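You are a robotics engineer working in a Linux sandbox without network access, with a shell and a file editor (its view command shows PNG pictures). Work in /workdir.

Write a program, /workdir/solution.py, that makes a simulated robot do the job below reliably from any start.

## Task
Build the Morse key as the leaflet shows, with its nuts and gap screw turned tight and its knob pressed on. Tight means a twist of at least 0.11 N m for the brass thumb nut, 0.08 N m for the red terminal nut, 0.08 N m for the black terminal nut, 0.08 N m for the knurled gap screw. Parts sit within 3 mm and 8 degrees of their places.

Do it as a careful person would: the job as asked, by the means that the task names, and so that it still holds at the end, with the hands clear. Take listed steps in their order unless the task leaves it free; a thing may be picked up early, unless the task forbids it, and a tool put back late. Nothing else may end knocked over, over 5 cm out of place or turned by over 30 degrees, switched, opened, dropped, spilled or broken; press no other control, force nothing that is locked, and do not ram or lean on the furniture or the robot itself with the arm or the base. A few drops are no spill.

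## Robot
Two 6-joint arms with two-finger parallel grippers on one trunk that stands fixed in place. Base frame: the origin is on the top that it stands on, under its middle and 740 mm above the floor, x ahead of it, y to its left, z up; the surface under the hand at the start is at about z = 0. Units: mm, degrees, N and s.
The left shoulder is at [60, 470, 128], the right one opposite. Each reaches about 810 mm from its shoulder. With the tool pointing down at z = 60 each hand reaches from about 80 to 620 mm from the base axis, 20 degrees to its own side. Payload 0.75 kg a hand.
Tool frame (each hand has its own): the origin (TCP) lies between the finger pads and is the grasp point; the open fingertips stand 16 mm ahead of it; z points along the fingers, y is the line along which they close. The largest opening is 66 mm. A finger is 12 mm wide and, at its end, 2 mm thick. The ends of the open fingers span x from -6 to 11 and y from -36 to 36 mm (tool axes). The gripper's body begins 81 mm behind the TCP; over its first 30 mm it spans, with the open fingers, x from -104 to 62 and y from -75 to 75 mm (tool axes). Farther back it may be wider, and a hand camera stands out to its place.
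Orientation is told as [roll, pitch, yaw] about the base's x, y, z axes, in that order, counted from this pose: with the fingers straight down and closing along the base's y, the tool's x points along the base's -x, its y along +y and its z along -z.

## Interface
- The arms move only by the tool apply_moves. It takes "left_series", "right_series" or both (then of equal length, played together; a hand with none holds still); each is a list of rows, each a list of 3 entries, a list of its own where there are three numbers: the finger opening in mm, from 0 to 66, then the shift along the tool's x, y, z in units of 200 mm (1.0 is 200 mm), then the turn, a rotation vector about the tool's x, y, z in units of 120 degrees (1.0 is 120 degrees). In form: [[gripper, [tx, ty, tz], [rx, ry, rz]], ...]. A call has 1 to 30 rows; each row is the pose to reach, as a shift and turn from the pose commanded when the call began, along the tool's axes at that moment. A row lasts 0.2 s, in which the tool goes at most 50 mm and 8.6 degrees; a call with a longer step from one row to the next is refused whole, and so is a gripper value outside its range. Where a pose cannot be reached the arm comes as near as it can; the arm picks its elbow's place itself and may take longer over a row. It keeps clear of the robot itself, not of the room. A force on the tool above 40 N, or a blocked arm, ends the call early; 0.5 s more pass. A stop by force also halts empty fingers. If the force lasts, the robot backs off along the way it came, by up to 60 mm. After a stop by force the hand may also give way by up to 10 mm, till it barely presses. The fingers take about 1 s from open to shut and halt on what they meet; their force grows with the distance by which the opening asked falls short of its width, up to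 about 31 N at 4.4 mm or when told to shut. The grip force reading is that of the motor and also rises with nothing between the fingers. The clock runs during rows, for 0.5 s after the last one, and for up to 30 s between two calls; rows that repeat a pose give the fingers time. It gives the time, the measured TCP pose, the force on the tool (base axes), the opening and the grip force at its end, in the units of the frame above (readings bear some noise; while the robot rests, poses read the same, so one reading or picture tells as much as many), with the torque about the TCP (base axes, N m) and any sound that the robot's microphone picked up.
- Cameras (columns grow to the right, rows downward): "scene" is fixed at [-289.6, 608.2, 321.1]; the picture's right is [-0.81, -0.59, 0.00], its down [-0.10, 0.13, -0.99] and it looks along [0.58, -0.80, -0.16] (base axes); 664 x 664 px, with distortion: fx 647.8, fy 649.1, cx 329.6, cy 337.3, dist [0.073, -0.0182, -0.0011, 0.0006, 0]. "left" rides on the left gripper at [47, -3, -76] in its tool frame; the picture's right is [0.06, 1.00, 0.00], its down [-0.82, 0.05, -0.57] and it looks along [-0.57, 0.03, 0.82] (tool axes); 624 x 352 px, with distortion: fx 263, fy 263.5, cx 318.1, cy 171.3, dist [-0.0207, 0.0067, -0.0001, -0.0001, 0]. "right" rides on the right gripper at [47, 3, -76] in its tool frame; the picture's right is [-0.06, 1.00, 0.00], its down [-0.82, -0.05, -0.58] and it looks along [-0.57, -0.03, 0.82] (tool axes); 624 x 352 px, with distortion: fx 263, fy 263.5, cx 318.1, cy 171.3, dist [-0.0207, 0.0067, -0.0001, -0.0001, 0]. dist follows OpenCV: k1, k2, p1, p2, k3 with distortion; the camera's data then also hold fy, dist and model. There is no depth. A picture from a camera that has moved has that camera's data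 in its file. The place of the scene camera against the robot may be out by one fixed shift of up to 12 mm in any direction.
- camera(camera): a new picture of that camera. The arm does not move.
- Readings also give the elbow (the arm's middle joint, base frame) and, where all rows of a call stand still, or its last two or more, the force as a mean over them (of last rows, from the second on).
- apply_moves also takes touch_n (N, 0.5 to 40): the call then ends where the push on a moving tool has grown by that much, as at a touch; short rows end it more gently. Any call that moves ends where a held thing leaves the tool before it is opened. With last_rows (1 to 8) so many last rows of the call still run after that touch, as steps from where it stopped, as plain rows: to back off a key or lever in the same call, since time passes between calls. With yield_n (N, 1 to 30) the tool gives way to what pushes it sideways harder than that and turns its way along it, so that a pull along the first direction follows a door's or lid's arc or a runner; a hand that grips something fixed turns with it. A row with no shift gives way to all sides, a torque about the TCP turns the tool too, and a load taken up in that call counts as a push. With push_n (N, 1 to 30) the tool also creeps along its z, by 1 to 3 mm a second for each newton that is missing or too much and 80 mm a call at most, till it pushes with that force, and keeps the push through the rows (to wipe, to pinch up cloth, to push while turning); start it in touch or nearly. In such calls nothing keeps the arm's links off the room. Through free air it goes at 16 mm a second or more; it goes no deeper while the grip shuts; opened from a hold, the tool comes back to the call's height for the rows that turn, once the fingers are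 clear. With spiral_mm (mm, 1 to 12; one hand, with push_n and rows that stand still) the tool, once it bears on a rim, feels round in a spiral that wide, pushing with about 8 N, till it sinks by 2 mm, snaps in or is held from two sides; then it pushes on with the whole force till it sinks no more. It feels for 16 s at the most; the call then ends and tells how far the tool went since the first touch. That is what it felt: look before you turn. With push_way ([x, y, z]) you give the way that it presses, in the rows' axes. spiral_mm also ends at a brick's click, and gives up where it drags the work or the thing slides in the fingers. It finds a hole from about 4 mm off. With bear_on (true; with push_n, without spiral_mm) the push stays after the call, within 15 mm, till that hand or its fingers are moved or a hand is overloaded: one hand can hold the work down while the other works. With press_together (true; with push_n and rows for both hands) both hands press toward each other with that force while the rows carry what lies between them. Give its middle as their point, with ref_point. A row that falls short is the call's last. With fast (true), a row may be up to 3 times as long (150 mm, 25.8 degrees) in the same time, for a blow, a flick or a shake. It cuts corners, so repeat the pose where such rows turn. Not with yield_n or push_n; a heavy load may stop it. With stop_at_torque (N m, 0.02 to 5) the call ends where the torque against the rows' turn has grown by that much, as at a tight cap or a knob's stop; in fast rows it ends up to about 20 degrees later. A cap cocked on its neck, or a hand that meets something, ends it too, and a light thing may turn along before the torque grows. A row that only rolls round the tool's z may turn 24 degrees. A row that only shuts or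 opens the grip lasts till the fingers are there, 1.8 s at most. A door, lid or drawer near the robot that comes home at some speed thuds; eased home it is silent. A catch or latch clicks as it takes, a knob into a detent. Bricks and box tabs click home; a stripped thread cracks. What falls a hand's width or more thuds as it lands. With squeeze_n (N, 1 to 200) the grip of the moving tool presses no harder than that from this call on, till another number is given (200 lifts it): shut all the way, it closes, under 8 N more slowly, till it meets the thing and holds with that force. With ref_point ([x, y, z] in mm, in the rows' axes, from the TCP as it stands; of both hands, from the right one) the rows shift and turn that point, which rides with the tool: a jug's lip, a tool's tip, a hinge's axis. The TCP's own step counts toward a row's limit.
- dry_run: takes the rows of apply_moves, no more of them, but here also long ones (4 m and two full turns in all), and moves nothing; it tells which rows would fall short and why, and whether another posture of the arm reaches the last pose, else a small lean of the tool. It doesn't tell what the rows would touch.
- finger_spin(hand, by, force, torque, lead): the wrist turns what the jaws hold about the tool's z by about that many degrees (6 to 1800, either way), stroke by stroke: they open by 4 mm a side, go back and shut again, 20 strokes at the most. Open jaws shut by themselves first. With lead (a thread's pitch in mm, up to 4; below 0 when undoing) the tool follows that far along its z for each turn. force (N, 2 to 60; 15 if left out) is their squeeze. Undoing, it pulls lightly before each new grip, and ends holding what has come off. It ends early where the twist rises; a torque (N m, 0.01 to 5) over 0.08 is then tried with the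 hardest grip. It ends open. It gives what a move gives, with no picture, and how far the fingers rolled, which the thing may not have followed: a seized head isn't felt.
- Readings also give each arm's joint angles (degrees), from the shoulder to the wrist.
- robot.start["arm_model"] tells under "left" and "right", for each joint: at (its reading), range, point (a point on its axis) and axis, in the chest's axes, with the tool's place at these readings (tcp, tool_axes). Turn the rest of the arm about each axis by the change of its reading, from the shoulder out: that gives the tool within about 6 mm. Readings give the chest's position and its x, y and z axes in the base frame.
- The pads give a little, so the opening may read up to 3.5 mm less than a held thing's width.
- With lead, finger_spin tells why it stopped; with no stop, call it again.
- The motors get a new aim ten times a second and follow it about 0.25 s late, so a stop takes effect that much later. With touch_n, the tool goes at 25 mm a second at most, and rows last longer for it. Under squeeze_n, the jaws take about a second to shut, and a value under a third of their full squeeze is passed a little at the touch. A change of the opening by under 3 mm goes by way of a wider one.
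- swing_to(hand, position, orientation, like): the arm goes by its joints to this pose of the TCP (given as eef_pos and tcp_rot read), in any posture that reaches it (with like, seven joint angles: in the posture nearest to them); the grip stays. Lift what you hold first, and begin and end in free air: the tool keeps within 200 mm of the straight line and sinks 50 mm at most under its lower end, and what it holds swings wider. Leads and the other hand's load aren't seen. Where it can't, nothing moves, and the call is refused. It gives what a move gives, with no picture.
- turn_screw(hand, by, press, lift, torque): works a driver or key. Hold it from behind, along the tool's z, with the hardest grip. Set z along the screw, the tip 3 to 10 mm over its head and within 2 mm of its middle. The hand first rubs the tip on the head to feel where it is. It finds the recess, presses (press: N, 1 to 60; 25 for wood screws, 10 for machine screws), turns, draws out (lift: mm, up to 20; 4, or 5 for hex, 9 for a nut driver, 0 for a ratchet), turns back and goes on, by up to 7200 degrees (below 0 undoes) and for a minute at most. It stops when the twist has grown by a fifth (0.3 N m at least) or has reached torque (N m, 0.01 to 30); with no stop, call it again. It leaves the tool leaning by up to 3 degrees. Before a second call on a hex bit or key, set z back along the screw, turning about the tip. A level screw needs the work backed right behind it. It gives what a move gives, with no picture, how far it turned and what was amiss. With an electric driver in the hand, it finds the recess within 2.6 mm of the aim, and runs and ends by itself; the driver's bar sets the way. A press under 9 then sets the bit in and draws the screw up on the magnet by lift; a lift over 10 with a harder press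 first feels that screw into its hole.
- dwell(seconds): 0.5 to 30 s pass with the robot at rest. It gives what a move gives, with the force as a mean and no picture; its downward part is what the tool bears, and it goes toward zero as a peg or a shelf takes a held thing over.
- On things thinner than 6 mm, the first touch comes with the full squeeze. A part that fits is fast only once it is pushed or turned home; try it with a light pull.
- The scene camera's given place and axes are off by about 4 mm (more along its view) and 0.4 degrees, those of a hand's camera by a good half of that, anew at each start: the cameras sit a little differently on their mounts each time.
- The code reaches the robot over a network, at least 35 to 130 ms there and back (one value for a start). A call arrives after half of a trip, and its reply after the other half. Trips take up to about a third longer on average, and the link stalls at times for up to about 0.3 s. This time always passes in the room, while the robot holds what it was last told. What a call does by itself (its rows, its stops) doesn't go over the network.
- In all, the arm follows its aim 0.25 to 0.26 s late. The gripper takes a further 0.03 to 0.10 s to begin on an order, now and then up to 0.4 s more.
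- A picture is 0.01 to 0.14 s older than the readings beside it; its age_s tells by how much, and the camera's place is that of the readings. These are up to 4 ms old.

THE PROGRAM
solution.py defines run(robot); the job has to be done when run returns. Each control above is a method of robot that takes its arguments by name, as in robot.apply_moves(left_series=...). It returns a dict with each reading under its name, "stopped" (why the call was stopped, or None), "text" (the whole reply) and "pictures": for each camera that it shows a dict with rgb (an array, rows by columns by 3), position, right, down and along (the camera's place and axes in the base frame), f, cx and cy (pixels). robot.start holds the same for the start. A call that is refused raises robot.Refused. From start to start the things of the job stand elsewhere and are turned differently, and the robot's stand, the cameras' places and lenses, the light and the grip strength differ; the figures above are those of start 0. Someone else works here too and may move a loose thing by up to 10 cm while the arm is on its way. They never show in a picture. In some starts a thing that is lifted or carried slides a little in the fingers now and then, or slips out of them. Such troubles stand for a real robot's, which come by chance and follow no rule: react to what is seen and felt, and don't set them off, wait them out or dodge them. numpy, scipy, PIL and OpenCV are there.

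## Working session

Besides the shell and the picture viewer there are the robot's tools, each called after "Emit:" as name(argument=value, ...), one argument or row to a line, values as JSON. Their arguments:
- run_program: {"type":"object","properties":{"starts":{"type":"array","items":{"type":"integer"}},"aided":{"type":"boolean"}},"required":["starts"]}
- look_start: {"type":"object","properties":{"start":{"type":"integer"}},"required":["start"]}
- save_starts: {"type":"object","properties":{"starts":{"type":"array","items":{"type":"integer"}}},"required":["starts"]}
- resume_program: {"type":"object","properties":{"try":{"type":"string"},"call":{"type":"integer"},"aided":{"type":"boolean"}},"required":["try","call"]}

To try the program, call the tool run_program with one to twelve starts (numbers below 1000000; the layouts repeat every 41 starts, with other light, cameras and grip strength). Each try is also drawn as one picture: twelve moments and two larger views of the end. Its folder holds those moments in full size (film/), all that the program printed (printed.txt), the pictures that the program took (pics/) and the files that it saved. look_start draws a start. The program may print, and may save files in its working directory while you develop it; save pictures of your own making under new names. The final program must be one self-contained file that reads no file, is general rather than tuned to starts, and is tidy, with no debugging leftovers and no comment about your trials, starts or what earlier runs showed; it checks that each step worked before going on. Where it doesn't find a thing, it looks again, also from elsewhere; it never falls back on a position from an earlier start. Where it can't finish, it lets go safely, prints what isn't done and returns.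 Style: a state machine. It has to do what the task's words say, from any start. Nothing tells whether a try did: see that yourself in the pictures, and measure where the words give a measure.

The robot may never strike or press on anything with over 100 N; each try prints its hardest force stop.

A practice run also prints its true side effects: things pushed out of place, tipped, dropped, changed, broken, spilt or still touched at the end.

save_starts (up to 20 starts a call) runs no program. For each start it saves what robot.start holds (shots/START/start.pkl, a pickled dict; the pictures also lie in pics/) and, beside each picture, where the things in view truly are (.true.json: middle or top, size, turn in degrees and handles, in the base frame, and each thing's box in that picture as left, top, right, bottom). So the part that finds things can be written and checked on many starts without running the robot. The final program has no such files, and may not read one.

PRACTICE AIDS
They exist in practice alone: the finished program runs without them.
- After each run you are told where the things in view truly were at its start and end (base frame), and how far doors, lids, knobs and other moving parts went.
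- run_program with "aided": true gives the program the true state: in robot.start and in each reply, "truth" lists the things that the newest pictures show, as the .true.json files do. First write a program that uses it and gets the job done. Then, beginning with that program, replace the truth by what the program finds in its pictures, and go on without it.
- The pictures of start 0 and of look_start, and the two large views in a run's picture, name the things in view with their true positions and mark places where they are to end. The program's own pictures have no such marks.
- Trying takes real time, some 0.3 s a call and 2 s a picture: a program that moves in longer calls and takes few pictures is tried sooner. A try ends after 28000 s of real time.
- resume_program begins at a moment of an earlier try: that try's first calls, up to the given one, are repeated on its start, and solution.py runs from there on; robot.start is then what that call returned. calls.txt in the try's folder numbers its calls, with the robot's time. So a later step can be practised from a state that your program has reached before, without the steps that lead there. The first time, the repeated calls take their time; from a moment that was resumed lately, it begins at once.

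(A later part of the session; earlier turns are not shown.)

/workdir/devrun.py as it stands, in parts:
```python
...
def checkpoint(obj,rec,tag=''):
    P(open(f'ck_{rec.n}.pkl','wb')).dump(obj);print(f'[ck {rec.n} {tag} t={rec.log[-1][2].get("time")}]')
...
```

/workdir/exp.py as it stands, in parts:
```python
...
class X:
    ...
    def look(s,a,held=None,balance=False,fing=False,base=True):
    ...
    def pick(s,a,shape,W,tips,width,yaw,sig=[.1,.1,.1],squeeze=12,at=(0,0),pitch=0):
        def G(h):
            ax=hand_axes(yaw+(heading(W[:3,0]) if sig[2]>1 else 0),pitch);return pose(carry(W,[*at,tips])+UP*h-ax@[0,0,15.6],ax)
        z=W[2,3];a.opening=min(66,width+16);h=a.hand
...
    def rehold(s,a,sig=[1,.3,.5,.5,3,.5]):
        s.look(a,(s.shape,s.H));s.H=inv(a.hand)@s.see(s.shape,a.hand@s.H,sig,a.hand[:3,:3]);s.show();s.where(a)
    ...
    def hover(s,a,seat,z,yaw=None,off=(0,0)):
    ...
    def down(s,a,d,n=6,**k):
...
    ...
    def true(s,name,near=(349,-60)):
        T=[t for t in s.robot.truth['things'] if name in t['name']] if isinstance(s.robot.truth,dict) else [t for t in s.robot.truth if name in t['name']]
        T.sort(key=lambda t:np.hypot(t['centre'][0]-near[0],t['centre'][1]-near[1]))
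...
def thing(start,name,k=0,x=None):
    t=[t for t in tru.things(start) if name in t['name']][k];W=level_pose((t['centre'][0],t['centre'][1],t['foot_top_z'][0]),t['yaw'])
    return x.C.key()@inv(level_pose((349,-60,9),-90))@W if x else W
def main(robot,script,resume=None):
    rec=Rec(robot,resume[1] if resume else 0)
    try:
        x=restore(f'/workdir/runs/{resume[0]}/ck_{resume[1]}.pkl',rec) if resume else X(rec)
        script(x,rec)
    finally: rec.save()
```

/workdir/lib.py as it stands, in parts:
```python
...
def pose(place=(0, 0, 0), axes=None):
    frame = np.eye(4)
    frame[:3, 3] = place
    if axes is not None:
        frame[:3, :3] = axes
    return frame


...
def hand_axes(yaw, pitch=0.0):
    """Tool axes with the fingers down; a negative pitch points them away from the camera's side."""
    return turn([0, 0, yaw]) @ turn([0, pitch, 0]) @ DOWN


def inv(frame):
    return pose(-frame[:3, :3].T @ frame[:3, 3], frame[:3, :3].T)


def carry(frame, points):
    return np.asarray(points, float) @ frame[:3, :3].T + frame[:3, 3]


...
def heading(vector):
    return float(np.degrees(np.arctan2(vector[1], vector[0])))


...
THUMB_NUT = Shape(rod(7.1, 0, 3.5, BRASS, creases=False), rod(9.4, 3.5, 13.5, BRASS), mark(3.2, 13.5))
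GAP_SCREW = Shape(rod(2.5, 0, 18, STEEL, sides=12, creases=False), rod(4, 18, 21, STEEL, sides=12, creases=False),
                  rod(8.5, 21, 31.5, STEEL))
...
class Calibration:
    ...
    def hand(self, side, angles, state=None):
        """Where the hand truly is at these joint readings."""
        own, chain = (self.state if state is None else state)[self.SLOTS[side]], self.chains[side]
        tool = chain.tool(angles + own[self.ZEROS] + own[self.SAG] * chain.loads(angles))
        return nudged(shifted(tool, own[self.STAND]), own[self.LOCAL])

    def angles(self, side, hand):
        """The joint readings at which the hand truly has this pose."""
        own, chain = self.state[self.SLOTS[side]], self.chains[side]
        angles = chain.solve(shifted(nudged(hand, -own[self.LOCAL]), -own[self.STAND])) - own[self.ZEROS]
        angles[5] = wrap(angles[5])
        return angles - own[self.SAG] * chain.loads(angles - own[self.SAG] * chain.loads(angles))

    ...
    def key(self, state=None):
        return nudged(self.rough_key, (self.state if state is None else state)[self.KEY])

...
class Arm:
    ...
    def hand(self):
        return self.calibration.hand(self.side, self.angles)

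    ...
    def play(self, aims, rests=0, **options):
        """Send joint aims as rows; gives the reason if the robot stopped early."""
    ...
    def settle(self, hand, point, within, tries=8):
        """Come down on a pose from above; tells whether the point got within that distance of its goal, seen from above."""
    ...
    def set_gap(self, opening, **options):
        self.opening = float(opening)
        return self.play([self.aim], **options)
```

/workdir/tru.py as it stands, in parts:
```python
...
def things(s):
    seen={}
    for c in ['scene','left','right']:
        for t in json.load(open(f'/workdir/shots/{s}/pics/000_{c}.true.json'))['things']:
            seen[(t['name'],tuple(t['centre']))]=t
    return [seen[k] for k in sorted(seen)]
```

```bash
cd /workdir; cat src/30_sight.py src/35_fit.py
```

```text
# ------------------------------------------------------------------ seeing

class Picture:
    """One picture of a hand camera. Points are in the camera's frame: right, down, along."""

    def __init__(self, shot, balance=(1.0, 1.0, 1.0)):
        self.rgb = cv2.GaussianBlur(shot["rgb"].astype(np.float32), (0, 0), 0.6) * np.float32(balance)
        self.focus = np.array([shot["f"], shot.get("fy", shot["f"])])
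        self.centre = np.array([shot["cx"], shot["cy"]])
        self.dist = np.array(shot.get("dist", np.zeros(5)), float)
        self.size = np.array(self.rgb.shape[1::-1])

    @cached_property
    def shows(self):
        """For each pixel and stuff, from 0 to 1: how well that stuff explains the colour."""
        like = likeness(self.rgb)
        return np.clip(1 + (like - like.max(axis=2, keepdims=True)) / 3, 0, 1)

    def distort(self, flat):
        k1, k2, p1, p2, k3 = self.dist
        x, y = flat[..., 0], flat[..., 1]
        rr = np.minimum(x * x + y * y, 4.0)
        gain = 1 + rr * (k1 + rr * (k2 + rr * k3))
        return np.stack([x * gain + 2 * p1 * x * y + p2 * (rr + 2 * x * x),
                         y * gain + 2 * p2 * x * y + p1 * (rr + 2 * y * y)], axis=-1)

    def pixels(self, points):
        points = np.asarray(points, float)
        return self.distort(points[..., :2] / np.maximum(points[..., 2:], 1.0)) * self.focus + self.centre

    def rays(self, pixels):
        goal = (np.asarray(pixels, float) - self.centre) / self.focus
        flat = goal.copy()
        for _ in range(3):
            flat += goal - self.distort(flat)
        return np.concatenate([flat, np.ones_like(flat[..., :1])], axis=-1)

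    def holds(self, pixels, margin=3):
        return np.all((pixels >= margin) & (pixels <= self.size - 1 - margin), axis=-1)

    def sample(self, pixels):
        """Colours at a table of pixel positions."""
        return cv2.remap(self.rgb, pixels.astype(np.float32), None, cv2.INTER_LINEAR, borderMode=cv2.BORDER_REPLICATE)


def tone(rgb):
    """Log brightness, red over green and yellow over blue."""
    total = rgb.sum(axis=-1) + 20.0
    red, green, blue = rgb[..., 0], rgb[..., 1], rgb[..., 2]
    return np.stack([np.log(total), (red - green) / total, ((red + green) / 2 - blue) / total], axis=-1)


def likeness(rgb):
    """For each colour, the log likelihood that it shows each stuff (last axis)."""
    tones = tone(rgb)
    result = np.full(rgb.shape[:-1] + (10,), 0.02, np.float32)
    for stuff, share, middle, spread in PALETTE:
        distance = np.square((tones - np.float32(middle)) / np.float32(spread)).sum(axis=-1)
        result[..., stuff] += share / np.prod(spread) / 15.7 * (1 + distance / 8) ** -5.5
    return np.log(result)


def cast(rays, bodies):
    """For rays from the camera: the depth and number of the first piece that each meets among (shape, pose) pairs."""
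    normals = np.vstack([s.planes[:, :3] @ at[:3, :3].T for s, at in bodies])
    offsets = np.concatenate([s.planes[:, 3] - s.planes[:, :3] @ at[:3, :3].T @ at[:3, 3] for s, at in bodies])
    counts = np.concatenate([s.counts for s, _ in bodies])
    firsts = np.cumsum(counts) - counts
    slope = rays.astype(np.float32) @ normals.T.astype(np.float32)
    slope[slope == 0] = 1e-9
    depth = -offsets.astype(np.float32) / slope
    enter = np.maximum.reduceat(np.where(slope < 0, depth, 0), firsts, axis=1)
    leave = np.minimum.reduceat(np.where(slope > 0, depth, 1e9), firsts, axis=1)
    enter[enter >= leave] = 1e9
    piece = enter.argmin(axis=1)
    return enter[np.arange(len(rays)), piece], piece


class Outline:
    """Points along the visible edges of a shape, with their outward normals and the stuffs on both sides."""

    def __init__(self, picture, shape, at, others, step=3.0):
        corners = carry(at, shape.points)
        spots = picture.pixels(corners)
        first, last = shape.ends.T
        facing = np.einsum("esk,ek->es", shape.sides, inv(at)[:3, 3] - shape.points[first]) > 0
        rim = facing[:, 0] != facing[:, 1]
        edges = np.flatnonzero((rim | (facing[:, 0] & shape.sharp)) & (np.maximum(corners[first, 2], corners[last, 2]) > 30))
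        span = np.minimum(np.linalg.norm(spots[first[edges]] - spots[last[edges]], axis=1), 900)
        counts = np.ceil(span / step).astype(int) * (span > 0.3)
        edge = np.repeat(edges, counts)
        share = (np.arange(len(edge)) - np.repeat(np.cumsum(counts) - counts, counts) + 0.5) / np.repeat(counts, counts)
        weight = np.repeat(span / np.maximum(counts, 1), counts) / step
        way = corners[last[edge]] - corners[first[edge]]
        seen = corners[first[edge]] + share[:, None] * way
        pixels = picture.pixels(seen)
        keep = picture.holds(pixels) & (seen[:, 2] > 30)
        edge, share, weight, way, seen, pixels = (v[keep] for v in (edge, share, weight, way, seen, pixels))
        normal = unit(picture.pixels(seen + 0.1 * unit(way)) - pixels)[:, ::-1] * [1, -1]
        inward = picture.pixels(seen + 0.1 * unit(carry(at, shape.middles)[shape.owner[edge]] - seen)) - pixels
        normal *= -np.sign(np.sum(normal * inward, axis=1, keepdims=True))
        bodies = [(shape, at)] + list(others)
        stuffs = np.concatenate([s.stuff for s, _ in bodies])
        depth, piece = cast(picture.rays(np.vstack([pixels - 0.7 * normal, pixels + 2.0 * normal])), bodies)
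        stuff = np.where(depth < 1e8, stuffs[piece], -1).reshape(2, -1)
        depth, piece = depth.reshape(2, -1), piece.reshape(2, -1)
        slack = 1.5 + 0.025 * seen[:, 2]
        keep = (piece[0] == shape.owner[edge]) & (depth[1] > seen[:, 2] - slack)
        keep &= ~rim[edge] | (stuff[0] != stuff[1]) | (depth[1] > seen[:, 2] + 2 * slack)
        self.points = carry(inv(at), seen[keep])
        self.edge, self.share, self.weight = edge[keep], share[keep], weight[keep]
        self.pixels, self.normal = pixels[keep], normal[keep]
        self.inner, self.outer = stuff[:, keep]

    def __len__(self):
        return len(self.points)

    def search(self, picture, reach):
        """Move along each normal to the edge that fits best; gives its distance (pixels) and how good it is."""
        steps = np.arange(-reach - 3, reach + 4)
        strip = picture.sample(self.pixels[:, None] + steps[None, :, None] * self.normal[:, None])
        rows = np.arange(len(self))
        change = np.linalg.norm(strip[:, 2:] - strip[:, :-2], axis=2)
        level = np.sqrt(np.linalg.norm(strip[:, 2:] + strip[:, :-2], axis=2) + 30)
        middle, before, after = change[:, 2:-2], change[:, 1:-3], change[:, 3:-1]
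        strength = (change / level)[:, 2:-2]
        like = likeness(strip)
        inner = like[rows, :, self.inner]
        rivals = np.where(np.arange(10) == self.inner[:, None, None], -9, like)[:, :, :FINGER].max(axis=2)
        outer = np.where((self.outer >= 0)[:, None], like[rows, :, self.outer], rivals)
        vote = np.tanh((inner - outer) / 3)
        inside, outside = (vote[:, :-6] + vote[:, 1:-5]) / 2, (vote[:, 5:-1] + vote[:, 6:]) / 2
        match = np.clip((inside - outside) / 1.5, 0.0, 1.0)
        own = np.tanh(np.clip(inner - like.max(axis=2) + 4, 0, 4) / 2)
        alike = (self.inner == self.outer) | (self.inner == HOLE) | ((self.inner == BLACK) & (self.outer == FINGER))
        match = np.where(alike[:, None], 0.5 * own[:, 5:-1], match)
        worth = strength ** 2 / (strength ** 2 + 0.5) * match * ((middle >= before) & (middle > after))
        best = np.argmax(worth * np.exp(-0.5 * (steps[3:-3] / (0.7 * reach)) ** 2), axis=1)
        low, top, high = before[rows, best], middle[rows, best], after[rows, best]
        fine = np.clip((high - low) / (2 * np.maximum(2 * top - low - high, 1e-3)), -0.5, 0.5)
        return steps[3:-3][best] + fine, worth[rows, best]


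class Fit:
    """The pose of a shape in a picture, found by drawing its outline to the edges, starting from an uncertain guess."""

    FLOOR = spread_of([0.08, 0.08, 0.25, 0.08, 0.08, 0.05])

    def __init__(self, picture, shape, guess, spread, others=(), used=None):
        self.picture, self.shape, self.others, self.used = picture, shape, others, used
        self.at, self.spread, self.quality, self.length = guess, spread, 0.0, 0.0
        self.information, self.pull = np.zeros((6, 6)), np.zeros(6)
        outline = Outline(picture, shape, guess, others, 4.0)
        if len(outline) < 6:
            return
        slope = self.slopes(outline)
        doubt = 2.5 * np.sqrt(np.percentile(np.sum(slope @ spread * slope, axis=1), 80))
        if doubt > 7:
            self.slide(outline, int(min(doubt, 48)))
        for reach in (12, 8, 5, 3, 3) if doubt > 16 else (7, 5, 3, 3) if doubt > 4 else (4, 3, 3):
            self.refine(guess, spread, reach)

    def slopes(self, outline):
        """How far each point of the outline moves along its normal as the pose changes."""
        points = carry(self.at, outline.points)
        normal = outline.normal * self.picture.focus
        shift = np.column_stack([normal / points[:, 2:], -np.sum(normal * points[:, :2], axis=1) / points[:, 2] ** 2])
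        return np.hstack([shift, np.radians(np.cross(points - self.at[:3, 3], shift))])

    def slide(self, outline, reach):
        """Shift the whole outline across the picture to where its inside has the right colours and its outside has not."""
        keep = (outline.inner != outline.outer) & (outline.inner != HOLE)
        if not keep.any():
            return
        steps = np.arange(-reach, reach + 1, 1 + reach // 20)
        shifts = np.stack(np.meshgrid(steps, steps), axis=-1).reshape(-1, 2)
        weight = outline.weight[keep] * np.where(outline.inner[keep] == BLACK, 1, 2)
        score = -0.02 * weight.sum() * np.sum(np.square(shifts / reach), axis=1)
        for side in (-2, 2):
            spots = np.round(outline.pixels[keep] + side * outline.normal[keep]).astype(int) + shifts[:, None]
            spots = np.clip(spots, 0, self.picture.size - 1)
            score -= side * self.picture.shows[spots[..., 1], spots[..., 0], outline.inner[keep]] @ weight
        middle = outline.pixels.mean(axis=0)
        rays = unit(self.picture.rays([middle, middle + shifts[score.argmax()]]))
        moved = pose(axes=swing(*rays)) @ self.at
        slope = self.slopes(outline)
        gain = np.linalg.solve(slope.T @ slope / len(slope) + np.linalg.inv(self.spread), slope.T @ slope / len(slope))
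        self.at = nudged(self.at, gain @ offset(self.at, moved))

    def refine(self, guess, spread, reach):
        outline = Outline(self.picture, self.shape, self.at, self.others, 2.5)
        if len(outline) < 6:
            self.quality = 0.0
            return
        distance, worth = outline.search(self.picture, reach)
        share = outline.weight * (1.0 if self.used is None else self.used(outline.points))
        edges = outline.pixels + outline.normal * distance[:, None]
        prior = np.linalg.inv(spread)
        for _ in range(5):
            miss = np.sum((self.picture.pixels(carry(self.at, outline.points)) - edges) * outline.normal, axis=1)
            weight = worth * share / (1 + (3 * miss / reach) ** 2) ** 2
            slope = self.slopes(outline)
            information = slope.T @ (slope * weight[:, None])
            step = -np.linalg.solve(information + prior, slope.T @ (weight * miss) + prior @ offset(guess, self.at))
            self.at = nudged(self.at, step)
        damping = np.linalg.inv(np.eye(6) + information @ turned_spread(self.FLOOR, swing(UP, unit(self.at[:3, 3]))))
        self.information = damping @ information
        self.pull = damping @ (-slope.T @ (weight * miss) - information @ step)
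        self.spread = np.linalg.inv(self.information + prior)
        self.outline, self.length = outline, 2.5 * share.sum()
        self.quality = weight.sum() / max(share.sum(), 1e-6)
```

```bash
cd /workdir; cat src/40_chain.py src/45_arm.py
```

```text
# ------------------------------------------------------------------ kinematics

class Chain:
    """The nominal kinematics of one arm: waist, shoulder, elbow, forearm roll, wrist pitch, wrist roll."""

    JOINTS = [0, 1, 3, 4, 5, 6]
    FLANGE = turn([0, 90, 0])

    def __init__(self, start, side):
        model = start["arm_model"][side]
        points, angles = np.array(model["point"])[self.JOINTS], np.array(model["at"])[self.JOINTS]
        self.shoulder = points[1] + start["chest position"]
        ahead = np.cross(model["axis"][1], UP)
        ahead *= np.sign(ahead @ (points[4] - points[1]))
        self.upper = turn([0, -angles[1], 0]) @ [(points[2] - points[1]) @ ahead, 0, points[2, 2] - points[1, 2]]
        self.forearm = norm(points[4] - points[2])
        self.length = norm(model["tcp"] - points[4])
        self.limits = np.array(model["range"])[self.JOINTS]

    def forward(self, angles):
        """The elbow, the wrist, the direction of each joint's axis, and the tool's pose."""
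        waist = turn([0, 0, angles[0]])
        elbow = self.shoulder + waist @ turn([0, angles[1], 0]) @ self.upper
        forearm = waist @ turn([0, angles[1] + angles[2] - 90, 0])
        wrist = elbow + self.forearm * forearm[:, 0]
        bent = forearm @ turn([angles[3], 0, 0]) @ turn([0, angles[4], 0])
        tool = pose(wrist + self.length * bent[:, 0], bent @ turn([angles[5], 0, 0]) @ self.FLANGE)
        return elbow, wrist, np.array([UP, waist[:, 1], waist[:, 1], forearm[:, 0], bent[:, 1], bent[:, 0]]), tool

    def tool(self, angles):
        return self.forward(angles)[3]

    def solve(self, tool):
        """The joint angles for a tool pose, with the elbow up; for one too far away, those of the stretched arm."""
        way = tool[:3, 3] - self.length * tool[:3, 2] - self.shoulder
        upper, span = norm(self.upper), min(norm(way), norm(self.upper) + self.forearm)
        rise = heading([norm(way[:2]), way[2]])
        lift, sink = (np.degrees(np.arccos(np.clip((a * a + span * span - b * b) / (2 * a * span), -1, 1)))
                      for a, b in ((upper, self.forearm), (self.forearm, upper)))
        shoulder = heading(self.upper[::2]) - rise - lift
        bent = (turn([0, 0, heading(way)]) @ turn([0, sink - rise, 0])).T @ tool[:3, :3] @ self.FLANGE.T
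        return np.array([heading(way), shoulder, sink - rise + 90 - shoulder, heading([-bent[2, 0], bent[1, 0]]),
                         np.degrees(np.arccos(np.clip(bent[0, 0], -1, 1))), heading([bent[0, 2], bent[0, 1]])])

    def room(self, angles):
        """How many degrees the joints are from their stops and the elbow from being straight."""
        return min((angles - self.limits[:, 0]).min(), (self.limits[:, 1] - angles).min(), angles[2] - 22, angles[4] - 10)

    def slopes(self, angles):
        """The change of the tool's pose for one degree of each joint."""
        elbow, wrist, ways, tool = self.forward(angles)
        levers = tool[:3, 3] - np.array([self.shoulder, self.shoulder, elbow, wrist, wrist, wrist])
        return np.hstack([np.radians(np.cross(ways, levers)), ways]).T

    def loads(self, angles):
        """Roughly the torque of the arm's own weight on each joint (N m)."""
        elbow, wrist, ways, tool = self.forward(angles)
        pivots = np.array([self.shoulder, self.shoulder, elbow, wrist, wrist, wrist])
        weights = [((self.shoulder + elbow) / 2, 7.8, 2), ((elbow + wrist) / 2, 6.9, 3), (wrist + 70 * tool[:3, 2], 7.4, 5)]
        return sum(np.sum(ways * np.cross(place - pivots, -UP * weight / 1000), axis=1) * (np.arange(6) < bearers)
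                   for place, weight, bearers in weights)

    def line(self, start, end, stride, twist=8.0):
        """Joint angles that take the tool along a straight line, in steps of at most stride mm and twist degrees."""
        first, last = self.tool(start), self.tool(end)
        change = offset(first, last)
        count = int(max(norm(change[:3]) / stride, norm(change[3:]) / twist)) + 1
        while True:
            steps, tools = [], [first]
            for share in np.arange(1, count + 1) / count:
                way = unit(first[:3, 2] + share * (last[:3, 2] - first[:3, 2]))
                angles = self.solve(pose(first[:3, 3] + share * change[:3], swing(first[:3, 2], way) @ first[:3, :3]))
                angles[5] = start[5] + share * (end[5] - start[5])
                steps.append(angles)
                tools.append(self.tool(angles))
            excess = max(norm(offset(a, b)[3:]) for a, b in zip(tools, tools[1:])) / twist
            if excess <= 1 or count > 150:
                return steps
            count = int(count * min(excess, 2)) + 1


class Calibration:
    """A Kalman filter over both arms' true kinematics, their cameras' mounts and the place of the key's base."""

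    ZEROS, STAND, SAG, MOUNT, LOCAL = slice(0, 6), slice(6, 9), slice(9, 15), slice(15, 21), slice(21, 27)
    LOCAL_SIGMAS = np.array([0.5, 0.5, 0.5, 0.15, 0.15, 0.15])
    ARM_SIGMAS = np.concatenate([[0.7, 1.0, 1.0, 3.0, 3.0, 3.0], [3.0, 3.0, 3.0], [0.001, 0.2, 0.2, 0.5, 0.5, 0.001],
                                 [1.5, 1.5, 1.5, 0.25, 0.25, 0.25], LOCAL_SIGMAS])
    SLOTS = {"left": np.arange(27), "right": 27 + np.arange(27)}
    KEY = 54 + np.arange(6)

    def __init__(self, chains, mounts):
        self.chains, self.mounts = chains, mounts
        self.state = np.zeros(60)
        self.spread = np.diag(np.concatenate([self.ARM_SIGMAS, self.ARM_SIGMAS, np.ones(6)]) ** 2)
        self.rough_key = None

    def hand(self, side, angles, state=None):
        """Where the hand truly is at these joint readings."""
        own, chain = (self.state if state is None else state)[self.SLOTS[side]], self.chains[side]
        tool = chain.tool(angles + own[self.ZEROS] + own[self.SAG] * chain.loads(angles))
        return nudged(shifted(tool, own[self.STAND]), own[self.LOCAL])

    def angles(self, side, hand):
        """The joint readings at which the hand truly has this pose."""
        own, chain = self.state[self.SLOTS[side]], self.chains[side]
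        angles = chain.solve(shifted(nudged(hand, -own[self.LOCAL]), -own[self.STAND])) - own[self.ZEROS]
        angles[5] = wrap(angles[5])
        return angles - own[self.SAG] * chain.loads(angles - own[self.SAG] * chain.loads(angles))

    def mount(self, side, state=None):
        """The camera's pose in the hand."""
        return nudged(self.mounts[side], (self.state if state is None else state)[self.SLOTS[side]][self.MOUNT])

    def camera(self, side, angles, state=None):
        return self.hand(side, angles, state) @ self.mount(side, state)

    def key(self, state=None):
        return nudged(self.rough_key, (self.state if state is None else state)[self.KEY])

    def place_key(self, rough):
        self.rough_key = rough
        self.state[self.KEY] = 0
        self.spread[self.KEY, :] = self.spread[:, self.KEY] = 0
        self.spread[self.KEY, self.KEY] = np.square([12, 12, 0.01, 0.02, 0.02, 5])

    def loosen_key(self, shift):
        """The base may have slid by about this much."""
        self.spread[self.KEY, self.KEY] += np.square(shift * np.array([1, 1, 0, 0, 0, 0.6]))

    def fade(self, side, travel):
        """What the model leaves unexplained at one posture is forgotten as the joints travel on."""
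        local, kept = self.SLOTS[side][self.LOCAL], np.exp(-travel / 60)
        self.state[local] *= kept
        self.spread[local, :] *= kept
        self.spread[:, local] *= kept
        self.spread[local, local] += (1 - kept ** 2) * self.LOCAL_SIGMAS ** 2

    def slopes(self, side, predict, state):
        at, slopes = predict(state), np.zeros((6, len(state)))
        for slot in np.concatenate([self.SLOTS[side], self.KEY]):
            slopes[:, slot] = offset(at, predict(state + 0.01 * (np.arange(len(state)) == slot))) / 0.01
        return at, slopes

    def expect(self, side, predict):
        """The pose that predict(state) gives, and its covariance."""
        at, slopes = self.slopes(side, predict, self.state)
        return at, slopes @ self.spread @ slopes.T

    def learn(self, side, predict, fit):
        """Take in that predict(state) was seen as this fit."""
        state = self.state
        for _ in range(2):
            at, slopes = self.slopes(side, predict, state)
            gain = self.spread @ slopes.T @ np.linalg.inv(np.eye(6) + fit.information @ slopes @ self.spread @ slopes.T)
            state = self.state + gain @ (fit.information @ (offset(at, fit.at) + slopes @ (state - self.state)) + fit.pull)
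        self.state = state
        self.spread = self.spread - gain @ fit.information @ slopes @ self.spread
        self.spread = (self.spread + self.spread.T) / 2


# ------------------------------------------------------------------ arms

def read_tool(reply, side):
    axes = Rotation.from_euler("xyz", reply[side + "_tcp_rot"], degrees=True).as_matrix() @ DOWN
    return pose(reply[side + "_eef_pos"], axes)


def read_camera(shot):
    axes = Rotation.from_matrix(np.array([shot["right"], shot["down"], shot["along"]]).T).as_matrix()
    return pose(shot["position"], axes)


class Arm:
    """Moves one hand to true poses. Each joint trails its aim by an amount that depends on the way it last went."""

    def __init__(self, robot, side, calibration):
        self.robot, self.side, self.calibration = robot, side, calibration
        self.chain = calibration.chains[side]
        self.angles = self.chain.solve(read_tool(robot.start, side))
        self.aim = self.angles.copy()
        self.adrift = False
        self.opening = 66.0
        self.note(robot.start)

    @property
    def hand(self):
        return self.calibration.hand(self.side, self.angles)

    def note(self, reply):
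        angles = self.chain.solve(read_tool(reply, self.side))
        self.calibration.fade(self.side, np.abs(angles - self.angles).sum())
        self.angles, self.reply, self.gap = angles, reply, reply[self.side + "_finger_gap"]
        return reply

    def snap(self):
        return self.robot.camera(camera=self.side)["pictures"][self.side]

    def play(self, aims, rests=0, **options):
        """Send joint aims as rows; gives the reason if the robot stopped early."""
        aims = list(aims) + [aims[-1]] * rests
        for first in range(0, len(aims), 22):
            start = self.chain.tool(self.aim)
            tools = [self.chain.tool(aim) for aim in aims[first:first + 22]]
            rows = [[self.opening, (step[:3, 3] / 200).tolist(), (turn_vector(step) / 120).tolist()]
                    for step in inv(start) @ np.array(tools)]
            reply = self.note(self.robot.apply_moves(**{self.side + "_series": rows}, **options))
            if reply["stopped"] or "out of reach" in reply["text"]:
                line = [between(a, b, share) for a, b in zip([start] + tools, tools) for share in np.linspace(0, 1, 21)]
                got = read_tool(reply, self.side)
                on_line = "row's line" in reply["text"]
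                self.aim = self.chain.solve(min(line, key=lambda tool: norm(offset(tool, got))) if on_line else got)
                self.adrift = True
                return reply["stopped"] or "out of reach"
            self.aim = aims[first:first + 22][-1].copy()
        return None

    def move(self, *hands, stride=45.0, rests=0, **options):
        """Go through true poses along straight lines."""
        aims = [self.aim]
        for hand in hands:
            aims += self.chain.line(aims[-1], self.calibration.angles(self.side, hand), stride)
        return self.play(aims[1:], rests, **options)

    def room(self, hand):
        return self.chain.room(self.calibration.angles(self.side, hand))

    def over(self, hand, height):
        """The pose raised to that height, and drawn toward the shoulder as far as the arm's length asks for."""
        hand = shifted(hand, UP * max(0.0, height - hand[2, 3]))
        inward = unit((self.chain.shoulder - hand[:3, 3]) * [1, 1, 0])
        while self.calibration.angles(self.side, hand)[2] < 32:
            hand = shifted(hand, 5 * inward)
        return hand

    def shift(self, way, stride=5.0, rests=0, **options):
        """Shift the aim, so that the hand trails it as it does now."""
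        goal = self.chain.solve(shifted(self.chain.tool(self.aim), way))
        return self.play(self.chain.line(self.aim, goal, stride), rests, **options)

    def lower_to(self, hand, via=(), stride=45.0):
        """Arrive with shoulder and elbow both sinking, so that they follow a further descent at once."""
        goal = self.calibration.angles(self.side, hand)
        aims = [self.aim]
        for waypoint in via:
            aims += self.chain.line(aims[-1], self.calibration.angles(self.side, waypoint), stride)
        aims += self.chain.line(aims[-1], goal + [0, -2.5, -2.5, 0, 5, 0], stride)
        aims += self.chain.line(aims[-1], goal, 12.0)
        return self.play(aims[1:], rests=1)

    def miss(self, hand, point):
        """The way from a point of the hand to where it would be if the hand had this pose."""
        return carry(hand, point) - carry(self.hand, point)

    def trim(self, hand, point, sink, sideways=1.0):
        """Sink by so much and bring a point of the hand over its goal. The light wrist joints do the fine work."""
        slopes, now = self.chain.slopes(self.angles), self.hand
        slopes[:3] += np.cross(np.radians(slopes[3:].T), now[:3, :3] @ point).T
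        miss = sideways * np.concatenate([self.miss(hand, point)[:2], [0], offset(now, hand)[3:]])
        change = np.zeros(6)
        change[3:] = np.linalg.solve(slopes[np.ix_([0, 1, 5], [3, 4, 5])], miss[[0, 1, 5]])
        if norm((slopes @ change - miss)[3:5]) > 1.5:
            change = np.linalg.solve(slopes, miss)
        change += np.linalg.solve(slopes, [0, 0, -sink, 0, 0, 0])
        return self.play(self.chain.line(self.aim, self.aim + change, 5.0))

    def settle(self, hand, point, within, tries=8):
        """Come down on a pose from above; tells whether the point got within that distance of its goal, seen from above."""
        for _ in range(tries):
            miss = self.miss(hand, point)
            if norm(miss[:2]) < within and miss[2] > -1.0:
                return True
            self.trim(hand, point, max(0.0, -0.75 * miss[2] - 0.2), 0.9)
        return norm(self.miss(hand, point)[:2]) < within

    def resync(self):
        """After a stop the commanded pose is known only roughly: set it anew, in free air."""
        tool = self.chain.tool(self.aim)
        turns = Rotation.from_matrix(tool[:3, :3] @ DOWN).as_euler("xyz", degrees=True)
        self.note(self.robot.swing_to(hand=self.side, position=tool[:3, 3].tolist(), orientation=turns.tolist(),
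                                      like=self.reply[self.side + "_joint angles"]))
        self.adrift = False

    def set_gap(self, opening, **options):
        self.opening = float(opening)
        return self.play([self.aim], **options)
```

```bash
cd /workdir; cat exp.py; cat devrun.py; cat solution.py; cat build.py; cat sh.py o.sh
```

```text
from lib import *
from devrun import *
import tru
class X:
    def __init__(s,robot):
        st=robot.start;s.robot=robot
        ch={k:Chain(st,k) for k in('left','right')}
        s.C=Calibration(ch,{k:inv(read_tool(st,k))@read_camera(st['pictures'][k]) for k in ch})
        s.A={k:Arm(robot,k,s.C) for k in ch};s.bal={k:np.ones(3) for k in ch};s.built=[];s.np=0;s.nf={k:0 for k in ch}
        s.C.place_key(level_pose((349,-60,9),-90))
    def look(s,a,held=None,balance=False,fing=False,base=True):
        shot=a.snap();k=a.side;C=s.C
        if balance:
            from cal2 import green
            s.bal[k]=np.array([84,110,90])/np.median(green(shot['rgb']),0)
        P=Picture(shot,s.bal[k]);w,ro=finger_pair(a.gap);pr=lambda x:inv(C.mount(k,x));at,S=C.expect(k,pr);outs=[]
        if fing:
            f=Fit(P,w,at,S,[(ro,at)],lambda p:p[:,2]>-22);print(' fingers',round(f.quality,2),offset(at,f.at))
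            if f.quality>.45: C.learn(k,pr,f);at=pr(C.state)
        F=[(w,at),(ro,at)];q=a.angles;H=[(held[0],at@held[1])] if held else []
        pr=lambda x:inv(C.camera(k,q,x))@C.key(x);b,S=C.expect(k,pr)
        if base:
            f=Fit(P,BASE,b,S,F+H+[(sh,b@p) for sh,p in s.built])
            if f.length:
                print(' base',round(f.quality,2),int(f.length),offset(b,f.at))
                if f.quality>.4: C.learn(k,pr,f);outs.append(f.outline)
        s.P,s.F,s.cam,s.outs=P,F,C.camera(k,q),outs;s.K=[(BASE,pr(C.state))]+[(sh,pr(C.state)@p) for sh,p in s.built]
    def see(s,shape,W,sig,axes=np.eye(3)):
        ic=inv(s.cam);f=Fit(s.P,shape,ic@W,turned_spread(spread_of(sig,axes),ic),s.F+s.K)
        if f.length: s.outs.append(f.outline)
        print(' see q',round(f.quality,2),int(f.length),'moved',offset(W,s.cam@f.at),'sd',np.sqrt(np.diag(turned_spread(f.spread,s.cam)))[:5]);return s.cam@f.at
    def show(s,tag=''):
        from cal1 import draw
        cv2.imwrite(f'v{s.robot.n:03d}{tag}.png',draw(s.P,s.outs)[...,::-1])
    def go(s,a,*H,**k):
        st=a.move(*H,**k);print('go',H[-1][:3,3],'err',offset(H[-1],a.hand),'lag',a.angles-a.aim,st or '');return st
    def park(s,side):
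        a=s.A[side];sg=1 if side=='left' else -1;h=a.hand
        s.go(a,a.over(h,170),pose((340,sg*350,270),hand_axes(0)))
    def calib(s,side):
        s.park('left' if side=='right' else 'right')
        a=s.A[side];y0=0 if side=='left' else 0
        s.go(a,pose((330,-60 if side=='right' else 10,190),hand_axes(0)),rests=1);s.look(a,balance=True,fing=True);s.show()
        a.set_gap(30);sg=1 if side=='right' else -1
        s.go(a,pose((349,-60 if sg>0 else 30,160),hand_axes(80*sg)),rests=1);s.look(a,fing=True);s.show()
        s.go(a,pose((350,-80 if sg>0 else 30,140),hand_axes(-60*sg)),rests=1);s.look(a,fing=True);s.show()
        print(s.C.state[s.C.SLOTS[side]])
    def creep(s,a,G,tol=.6,tries=5,point=(0,0,0)):
        n=s.robot.n;a.settle(G,np.array(point,float),tol,tries);print('settle',s.robot.n-n,'miss',a.miss(G,point),offset(a.hand,G)[3:])
    def pick(s,a,shape,W,tips,width,yaw,sig=[.1,.1,.1],squeeze=12,at=(0,0),pitch=0):
        def G(h):
            ax=hand_axes(yaw+(heading(W[:3,0]) if sig[2]>1 else 0),pitch);return pose(carry(W,[*at,tips])+UP*h-ax@[0,0,15.6],ax)
        z=W[2,3];a.opening=min(66,width+16);h=a.hand
        a.lower_to(G(45),[a.over(h,140),a.over(G(0),140)]);s.look(a);W=s.see(shape,W,[4,4,.7]+sig);s.show();W[2,3]=z
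        s.creep(a,G(14),2,2);s.look(a);W=s.see(shape,W,[2,2,.7]+sig);s.show()
        s.creep(a,G(0),.8,7,(0,0,15));a.set_gap(0,squeeze_n=squeeze);print('gap',a.gap,a.reply[a.side+'_grasp_force']);s.look(a);W=s.see(shape,W,[1,1,.5,2,2,sig[2]]);s.show();H=inv(a.hand)@W
        print('held',H[:3,3],'tips',(inv(W)@a.hand@pose((0,0,15.6)))[:3,3]);a.shift([0,0,55],12);s.H=H;s.shape=shape;return H
    def rehold(s,a,sig=[1,.3,.5,.5,3,.5]):
        s.look(a,(s.shape,s.H));s.H=inv(a.hand)@s.see(s.shape,a.hand@s.H,sig,a.hand[:3,:3]);s.show();s.where(a)
    def where(s,a):
        o=inv(s.C.key())@a.hand@s.H;print(' part in key',o[:3,3],turn_vector(o),'H',s.H[:3,3])
    def hover(s,a,seat,z,yaw=None,off=(0,0)):
        def T(h):
            S=s.C.key()@shifted(seat,[*off,h-seat[2,3]])
            if yaw is None: return S@inv(s.H)
            ax=hand_axes(yaw);ax=swing(ax@s.H[:3,2],UP)@ax if abs(s.H[2,2])<.995 else ax
            return pose(S[:3,3]-ax@s.H[:3,3],ax)
        h=a.hand
        a.lower_to(T(z+12),[a.over(h,150),a.over(T(z),150)]);s.rehold(a)
        s.creep(a,T(z+3),1,4,s.H[:3,3]);s.rehold(a);s.creep(a,T(z),.5,8,s.H[:3,3]);s.where(a)
    def down(s,a,d,n=6,**k):
        st=a.shift([0,0,-d],2,**k);print('down',(st or '')[:60],a.reply[a.side+'_ft_force']);s.where(a)
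    def spin(s,a,**k):
        t=a.reply['time'];r=a.note(s.robot.finger_spin(hand=a.side,**k));a.adrift=True
        print('spin',k,round(r['time']-t,1),[l for l in r['text'].split('\n') if not l.startswith(('left_','right_','chest','time'))],r[a.side+'_finger_gap'],r[a.side+'_wrist_torque']);s.where(a)
    def true(s,name,near=(349,-60)):
        T=[t for t in s.robot.truth['things'] if name in t['name']] if isinstance(s.robot.truth,dict) else [t for t in s.robot.truth if name in t['name']]
        T.sort(key=lambda t:np.hypot(t['centre'][0]-near[0],t['centre'][1]-near[1]))
        if T: t=T[0];print('TRUE',np.array(t['centre']),t['yaw'],t['tilt'])
    def roll(s,a,by,**k):
        n=int(abs(by)/23)+1;st=a.play([a.aim+[0,0,0,0,0,by*(i+1)/n] for i in range(n)],**k);print('roll',round(by),(st or '')[:50],a.angles[5].round(1),'lag',(a.angles-a.aim)[5].round(2),'Tz',a.reply[a.side+'_wrist_torque'][2],a.reply[a.side+'_grasp_force'],[l for l in a.reply['text'].split('\n') if not l.startswith(('left','right','chest','time','stopped'))] or '',end=' ');return st
    def leave(s,a,gap):
        a.set_gap(gap);a.shift([0,0,70],15,rests=1)
        if a.adrift: t=a.reply['time'];h=a.hand;a.resync();print('resync',a.reply['time']-t,offset(h,a.hand),a.angles-a.aim)
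        s.look(a);W=s.see(s.shape,s.C.key()@s.seat,[1.5,1.5,3,4,4,2]);s.show();o=inv(s.C.key())@W;print('placed',o[:3,3],turn_vector(o));s.built.append((s.shape,o))
def thing(start,name,k=0,x=None):
    t=[t for t in tru.things(start) if name in t['name']][k];W=level_pose((t['centre'][0],t['centre'][1],t['foot_top_z'][0]),t['yaw'])
    return x.C.key()@inv(level_pose((349,-60,9),-90))@W if x else W
def main(robot,script,resume=None):
    rec=Rec(robot,resume[1] if resume else 0)
    try:
        x=restore(f'/workdir/runs/{resume[0]}/ck_{resume[1]}.pkl',rec) if resume else X(rec)
        script(x,rec)
    finally: rec.save()
"dev helpers: recording robot, checkpoints"
import pickle,os,sys,time,numpy as np
np.set_printoptions(precision=2,suppress=True,linewidth=170)
class Rec:
    def __init__(s,robot,n=0): s.r=robot;s.start=robot.start;s.Refused=robot.Refused;s.log=[('start',{},robot.start)];s.n=n;s.truth=robot.start.get('truth')
    def __getattr__(s,name):
        if name.startswith('__'): raise AttributeError(name)
        f=getattr(s.r,name)
        def call(**k):
            s.n+=1
            r=f(**k);s.log.append((name,k,r))
            if r.get('truth'): s.truth=r['truth']
            return r
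        return call
    def save(s): pickle.dump(s.log,open('log.pkl','wb'))
class P(pickle.Pickler):
    def persistent_id(s,o): return 'robot' if isinstance(o,Rec) else None
class U(pickle.Unpickler):
    def persistent_load(s,i): return s.robot
def checkpoint(obj,rec,tag=''):
    P(open(f'ck_{rec.n}.pkl','wb')).dump(obj);print(f'[ck {rec.n} {tag} t={rec.log[-1][2].get("time")}]')
def restore(path,rec):
    u=U(open(path,'rb'));u.robot=rec;return u.load()
import sys;sys.path.insert(0,'/workdir')
from exp import *
def script(x,rec):
    a=x.A['right'];tips=lambda:(inv(x.C.key())@a.hand@pose((0,0,15.6)))[:3,3]
    def centre():
        G=pose(carry(x.C.key(),[-16,-28,57.5+15.6]),hand_axes(heading(-a.hand[:3,0])));a.settle(G,np.array([0,0,10.]),.6,5)
    def rep(st):
        print((st or '')[11:170].replace('(right hand)',''),a.angles[5].round(1),'lag',(a.angles-a.aim)[5].round(2),'Tz',a.reply['right_wrist_torque'][2],a.reply['right_grasp_force'],a.gap,tips(),[l for l in a.reply['text'].split('\n') if not l.startswith(('left','right','chest','time','stopped'))] or '',end=' ');x.look(a,base=False);x.true('thumb')
    def roll(by,per,**k):
        n=int(abs(by)/per)+1;return a.play([a.aim+[0,0,0,0,0,by*(i+1)/n] for i in range(n)],**k)
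    centre();a.set_gap(0,squeeze_n=200,rests=2);rep(roll(120,23))
    for per,tq in ((3,.08),(3,.15),(8,.08),(14,.08),(23,.08)):
        print(per,tq);rep(roll(per*21.5 if per<5 else 110,per,stop_at_torque=tq))
        if a.gap<15: break
        rep(roll(-45,12))
    a.set_gap(27);x.look(a);x.show()
def run(robot): main(robot,script,('018_start15',208))
import glob,sys
def text(upto='99'): return ''.join(open(f).read() for f in sorted(glob.glob('/workdir/src/*.py')) if f.split('/')[-1][:2]<=upto)
if __name__=='__main__':
    open('/workdir/lib.py','w').write(text())
    if 'final' in sys.argv: open('/workdir/solution.py','w').write(text())
import sys,glob,cv2,viz
run=sorted(glob.glob('/workdir/runs/'+sys.argv[1]+'*'))[-1];fs=sorted(glob.glob(run+'/v*.png'))
sel=eval(sys.argv[2]) if len(sys.argv)>2 else range(len(fs));crop=eval(sys.argv[3]) if len(sys.argv)>3 else (0,0,1248,704);fx=float(sys.argv[4]) if len(sys.argv)>4 else .5
ims=[cv2.imread(fs[i])[crop[1]:crop[3],crop[0]:crop[2],::-1] for i in sel]
viz.sheet(ims,max(1,int(1500//((crop[2]-crop[0])*fx))),fx=fx,labels=[fs[i].split('/')[-1][:-4] for i in sel]);print(len(fs))
d=$(ls -d /workdir/runs/$1* | tail -1); cut -c1-${2:-170} $d/printed.txt | grep -v '^ base\|^go ' | tail -${3:-60}
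```

View /workdir/start0/pics/000_scene.png

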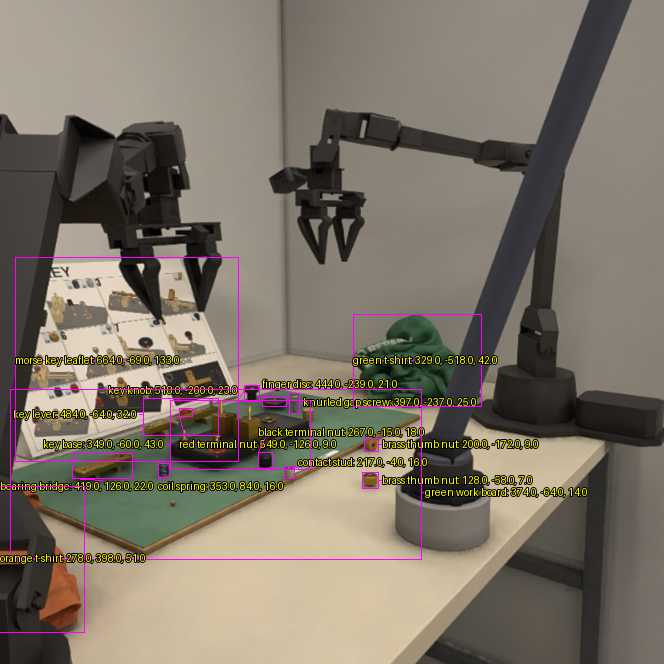

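```bash
cd /workdir; ls runs; ls runs/020_start15; ls runs/015_start15 runs/014_start15| head -80; cat tru.py viz.py; cat runs/020_start15/printed.txt | tail -30; tail -12 runs/020_start15/calls.txt; ls shots/15 shots/15/pics
```

```text
004_start0
005_start0
006_start0
006_start1
007_start0
008_start0
009_start15
010_start15
011_start15
012_start15
013_start15
014_start15
015_start15
016_start15
017_start15
018_start15
019_start15
020_start15
calls.txt
film
film.png
log.pkl
pics
printed.txt
solution.py
v236.png
runs/014_start15:
calls.txt
ck_100.pkl
ck_110.pkl
ck_117.pkl
ck_147.pkl
ck_150.pkl
ck_88.pkl
film
film.png
log.pkl
pics
printed.txt
solution.py
v083.png
v086.png
v088.png
v091.png
v094.png
v099.png
v103.png
v105.png
v113.png
v116.png
v119.png
v122.png
v131.png
v134.png
v139.png
v150.png

runs/015_start15:
calls.txt
ck_119.pkl
ck_138.pkl
ck_142.pkl
ck_144.pkl
film
film.png
log.pkl
pics
printed.txt
solution.py
v121.png
v124.png
v130.png
v133.png
v136.png
v142.png
v144.png
import json
def things(s):
    seen={}
    for c in ['scene','left','right']:
        for t in json.load(open(f'/workdir/shots/{s}/pics/000_{c}.true.json'))['things']:
            seen[(t['name'],tuple(t['centre']))]=t
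    return [seen[k] for k in sorted(seen)]
import cv2,pickle,numpy as np
def pics(run): return [e for e in pickle.load(open(f'/workdir/runs/{run}/log.pkl','rb')) if e['kind']=='pic']
def sheet(ims,cols=2,name='a',fx=1,labels=None):
    ims=[np.ascontiguousarray(i) for i in ims]
    if fx!=1: ims=[cv2.resize(i,None,fx=fx,fy=fx,interpolation=cv2.INTER_CUBIC if fx>1 else cv2.INTER_AREA) for i in ims]
    else: ims=[i.copy() for i in ims]
    if labels is not None:
        for i,l in zip(ims,labels): cv2.putText(i,str(l),(4,14),0,.5,(255,255,0),1,cv2.LINE_AA)
    h=max(i.shape[0] for i in ims);w=max(i.shape[1] for i in ims)
    ims=[np.pad(i,((0,h-i.shape[0]),(0,w-i.shape[1]),(0,0))) for i in ims]
    while len(ims)%cols: ims.append(ims[0]*0)
    cv2.imwrite(f'/workdir/pics/{name}.png',np.vstack([np.hstack(ims[i:i+cols]) for i in range(0,len(ims),cols)])[...,::-1])
 -28.5 lag -0.37 Tz -0.01 25.4 17.9 [-16.25 -28.25  58.32]  TRUE [321. -44.  71.] 130.0 0
3 0.08
row 12 : the torque grew by the amount asked; the commanded pose is now the measured one 2.6 lag 0.0 Tz -0.04 26.3 17.9 [-16.15 -27.92  58.21]  TRUE [321. -44.  70.] 99.0 0
 -42.6 lag -0.14 Tz 0.02 26.4 16.8 [-15.79 -28.01  58.43]  TRUE [321. -44.  71.] 127.0 0
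3 0.15
row 16 : the torque grew by the amount asked; the commanded pose is now the measured one -0.9 lag 0.0 Tz -0.09 25.8 16.8 [-16.02 -27.99  58.31]  TRUE [321. -44.  70.] 86.0 0
 -45.8 lag 0.1 Tz -0.06 25.7 16.8 [-16.02 -28.1   58.31]  TRUE [321. -44.  71.] 129.0 0
8 0.08
row 6 : the torque grew by the amount asked; the commanded pose is now the measured one -8.6 lag 0.0 Tz -0.16 26.1 16.8 [-16.12 -28.06  58.3 ]  TRUE [321. -44.  70.] 93.0 0
 -54.3 lag -0.75 Tz -0.01 26.4 16.8 [-16.02 -28.08  58.31]  TRUE [321. -44.  71.] 138.0 0
14 0.08
row 5 : the torque grew by the amount asked; the commanded pose is now the measured one -5.1 lag 0.0 Tz -0.19 26.5 16.8 [-16.33 -27.96  58.3 ]  TRUE [321. -44.  70.] 89.0 0
 -50.8 lag -0.66 Tz -0.02 26.4 16.8 [-16.32 -28.14  58.29]  TRUE [321. -44.  71.] 134.0 0
23 0.08
row 3 : the torque grew by the amount asked; the commanded pose is now the measured one 0.5 lag 0.0 Tz -0.22 25.8 16.8 [-15.89 -28.25  58.31]  TRUE [321. -44.  70.] 81.0 0
 -46.1 lag -1.55 Tz -0.03 25.8 16.8 [-15.9  -27.96  58.41]  TRUE [321. -44.  71.] 127.0 0
 base 0.45 1119 [-0.31  0.13  0.27 -0.06 -0.09  0.03]
225 278.7 s apply_moves
226 278.7 s camera
227 280.8 s apply_moves
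228 280.8 s camera
229 282.2 s apply_moves
230 282.3 s camera
231 283.8 s apply_moves
232 283.9 s camera
233 285.2 s apply_moves
234 285.3 s camera
235 286.3 s apply_moves
236 286.4 s camera
shots/15:
pics
start.pkl

shots/15/pics:
000_left.json
000_left.png
000_left.true.json
000_right.json
000_right.png
000_right.true.json
000_scene.json
000_scene.png
000_scene.true.json
```

```bash
cd /workdir; cat runs/015_start15/solution.py; cat runs/018_start15/solution.py; python3 -c "
import tru
for t in tru.things(15): print(t['name'],t['centre'],t['yaw'],t['tilt'],t.get('foot_top_z'),t.get('size'))
"
```

```text
import sys;sys.path.insert(0,'/workdir')
from exp import *
def script(x,rec):
    a=x.A['right'];b=x.A['left'];b.resync();x.park('left');checkpoint(x,rec)
    x.pick(a,THUMB_NUT,thing(15,'thumb',1,x=x),5,19,0);x.seat=pose((-16,-28,54));x.hover(a,x.seat,71,0);checkpoint(x,rec);x.down(a,6);x.down(a,6);x.down(a,4);x.rehold(a);checkpoint(x,rec)
    x.spin(a,by=720,force=15,torque=.16,lead=1);x.look(a);x.see(THUMB_NUT,a.hand@x.H,[1,1,3,3,3,1]);x.show();checkpoint(x,rec)
def run(robot): main(robot,script,('014_start15',117))
import sys;sys.path.insert(0,'/workdir')
from exp import *
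def script(x,rec):
    a=x.A['right'];tips=lambda:(inv(x.C.key())@a.hand@pose((0,0,15.6)))[:3,3]
    a.shift([0,0,14])
    for sq in (8,8,8,14,22,200):
        G=pose(carry(x.C.key(),[-16,-28,60.5+15.6]),hand_axes(heading(-a.hand[:3,0])));a.settle(G,np.array([0,0,10.]),.6,3)
        a.set_gap(0,squeeze_n=sq,rests=2);print('sq',sq,tips())
        for j in range(3): x.roll(a,100);x.look(a,base=False);x.true('thumb')
        a.set_gap(27);a.play([a.aim+[0,0,0,0,0,-300*(i+1)/13] for i in range(13)]);checkpoint(x,rec)
    x.look(a);x.show()
def run(robot): main(robot,script,('017_start15',195))
bearing bridge [419.0, 126.0, 22.0] -90.0 0 [18.0, 25.0] [76.0, 24.0, 7.0]
black terminal nut [513.0, -268.0, 18.0] -137.0 0 [9.0, 26.0] [18.0, 18.0, 17.0]
brass thumb nut [284.0, 246.0, 7.0] 172.0 0 [0.0, 14.0] [19.0, 19.0, 14.0]
brass thumb nut [428.0, -84.0, 16.0] 88.0 0 [9.0, 23.0] [19.0, 19.0, 14.0]
coil spring [194.0, -31.0, 7.0] -8.0 0 [0.0, 14.0] [13.0, 13.0, 14.0]
contact stud [268.0, -8.0, 16.0] -15.0 0 [9.0, 22.0] [13.0, 13.0, 13.0]
finger disc [444.0, -239.0, 21.0] -90.0 0 [19.0, 23.0] [44.0, 44.0, 4.0]Traceback (most recent call last):
  File "<string>", line 3, in <module>
    for t in tru.things(15): print(t['name'],t['centre'],t['yaw'],t['tilt'],t.get('foot_top_z'),t.get('size'))
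                                                         ~^^^^^^^
KeyError: 'yaw'
```

```bash
cd /workdir; cat > solution.py <<'E'
import sys;sys.path.insert(0,'/workdir')
from exp import *
def script(x,rec):
    a=x.A['right']
    x.screw(a,(-16,-28),'thumb',strokes=2,ztips=57.5);x.shape=THUMB_NUT;x.seat=pose((-16,-28,54));x.leave(a,27);checkpoint(x,rec)
    x.pick(a,GAP_SCREW,thing(15,'gap screw',0,x=x),22.5,17,0,squeeze=15);x.seat=pose((-52,0,28.7));checkpoint(x,rec)
    x.hover(a,x.seat,49.5,0);checkpoint(x,rec)
    x.down(a,6);x.down(a,6);x.down(a,4);x.rehold(a);x.true('gap screw');x.true('key lever');checkpoint(x,rec)
    x.screw(a,(-52,0),'gap screw',strokes=3);checkpoint(x,rec)
def run(robot): main(robot,script,('018_start15',208))
E
python3 - <<'E'
s=open('/workdir/exp.py').read()
s=s.replace("    def leave(s,a,gap):","""    def tips(s,a): return (inv(s.C.key())@a.hand@pose((0,0,15.6)))[:3,3]
    def turnby(s,a,by,per,**k):
        n=int(abs(by)/per)+1;return a.play([a.aim+[0,0,0,0,0,by*(i+1)/n] for i in range(n)],**k)
    def rep(s,a,st,name):
        k=a.side;print((st or '')[:40].replace('(right hand)',''),a.angles[5].round(1),'Tz',a.reply[k+'_wrist_torque'][2],'F',a.reply[k+'_ft_force'],a.gap,s.tips(a),[l for l in a.reply['text'].split('\\n') if not l.startswith(('left','right','chest','time','stopped'))] or '',end=' ');s.look(a,base=False);s.true(name)
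    def screw(s,a,xy,name,strokes=10,ztips=None,gap=27,stop=.08,final=.15,sink=0):
        for i in range(strokes):
            if a.gap<gap-3 and a.angles[5]>60: a.set_gap(gap)
            if a.gap>gap-3:
                s.turnby(a,-150-a.aim[5],23)
                z=s.tips(a)[2]-sink if ztips is None else ztips
                G=pose(carry(s.C.key(),[*xy,z+15.6]),hand_axes(heading(-a.hand[:3,0])));a.settle(G,np.array([0,0,10.]),.6,5)
            a.set_gap(0,squeeze_n=200,rests=2)
            st=s.turnby(a,150-a.aim[5],23,stop_at_torque=stop);s.rep(a,st,name)
            if st:
                st=s.turnby(a,-20,10);st=s.turnby(a,min(64,172-a.aim[5]),3,stop_at_torque=final);s.rep(a,st,name);return True
    def leave(s,a,gap):""")
open('/workdir/exp.py','w').write(s)
E
```

```text
(no output)
```

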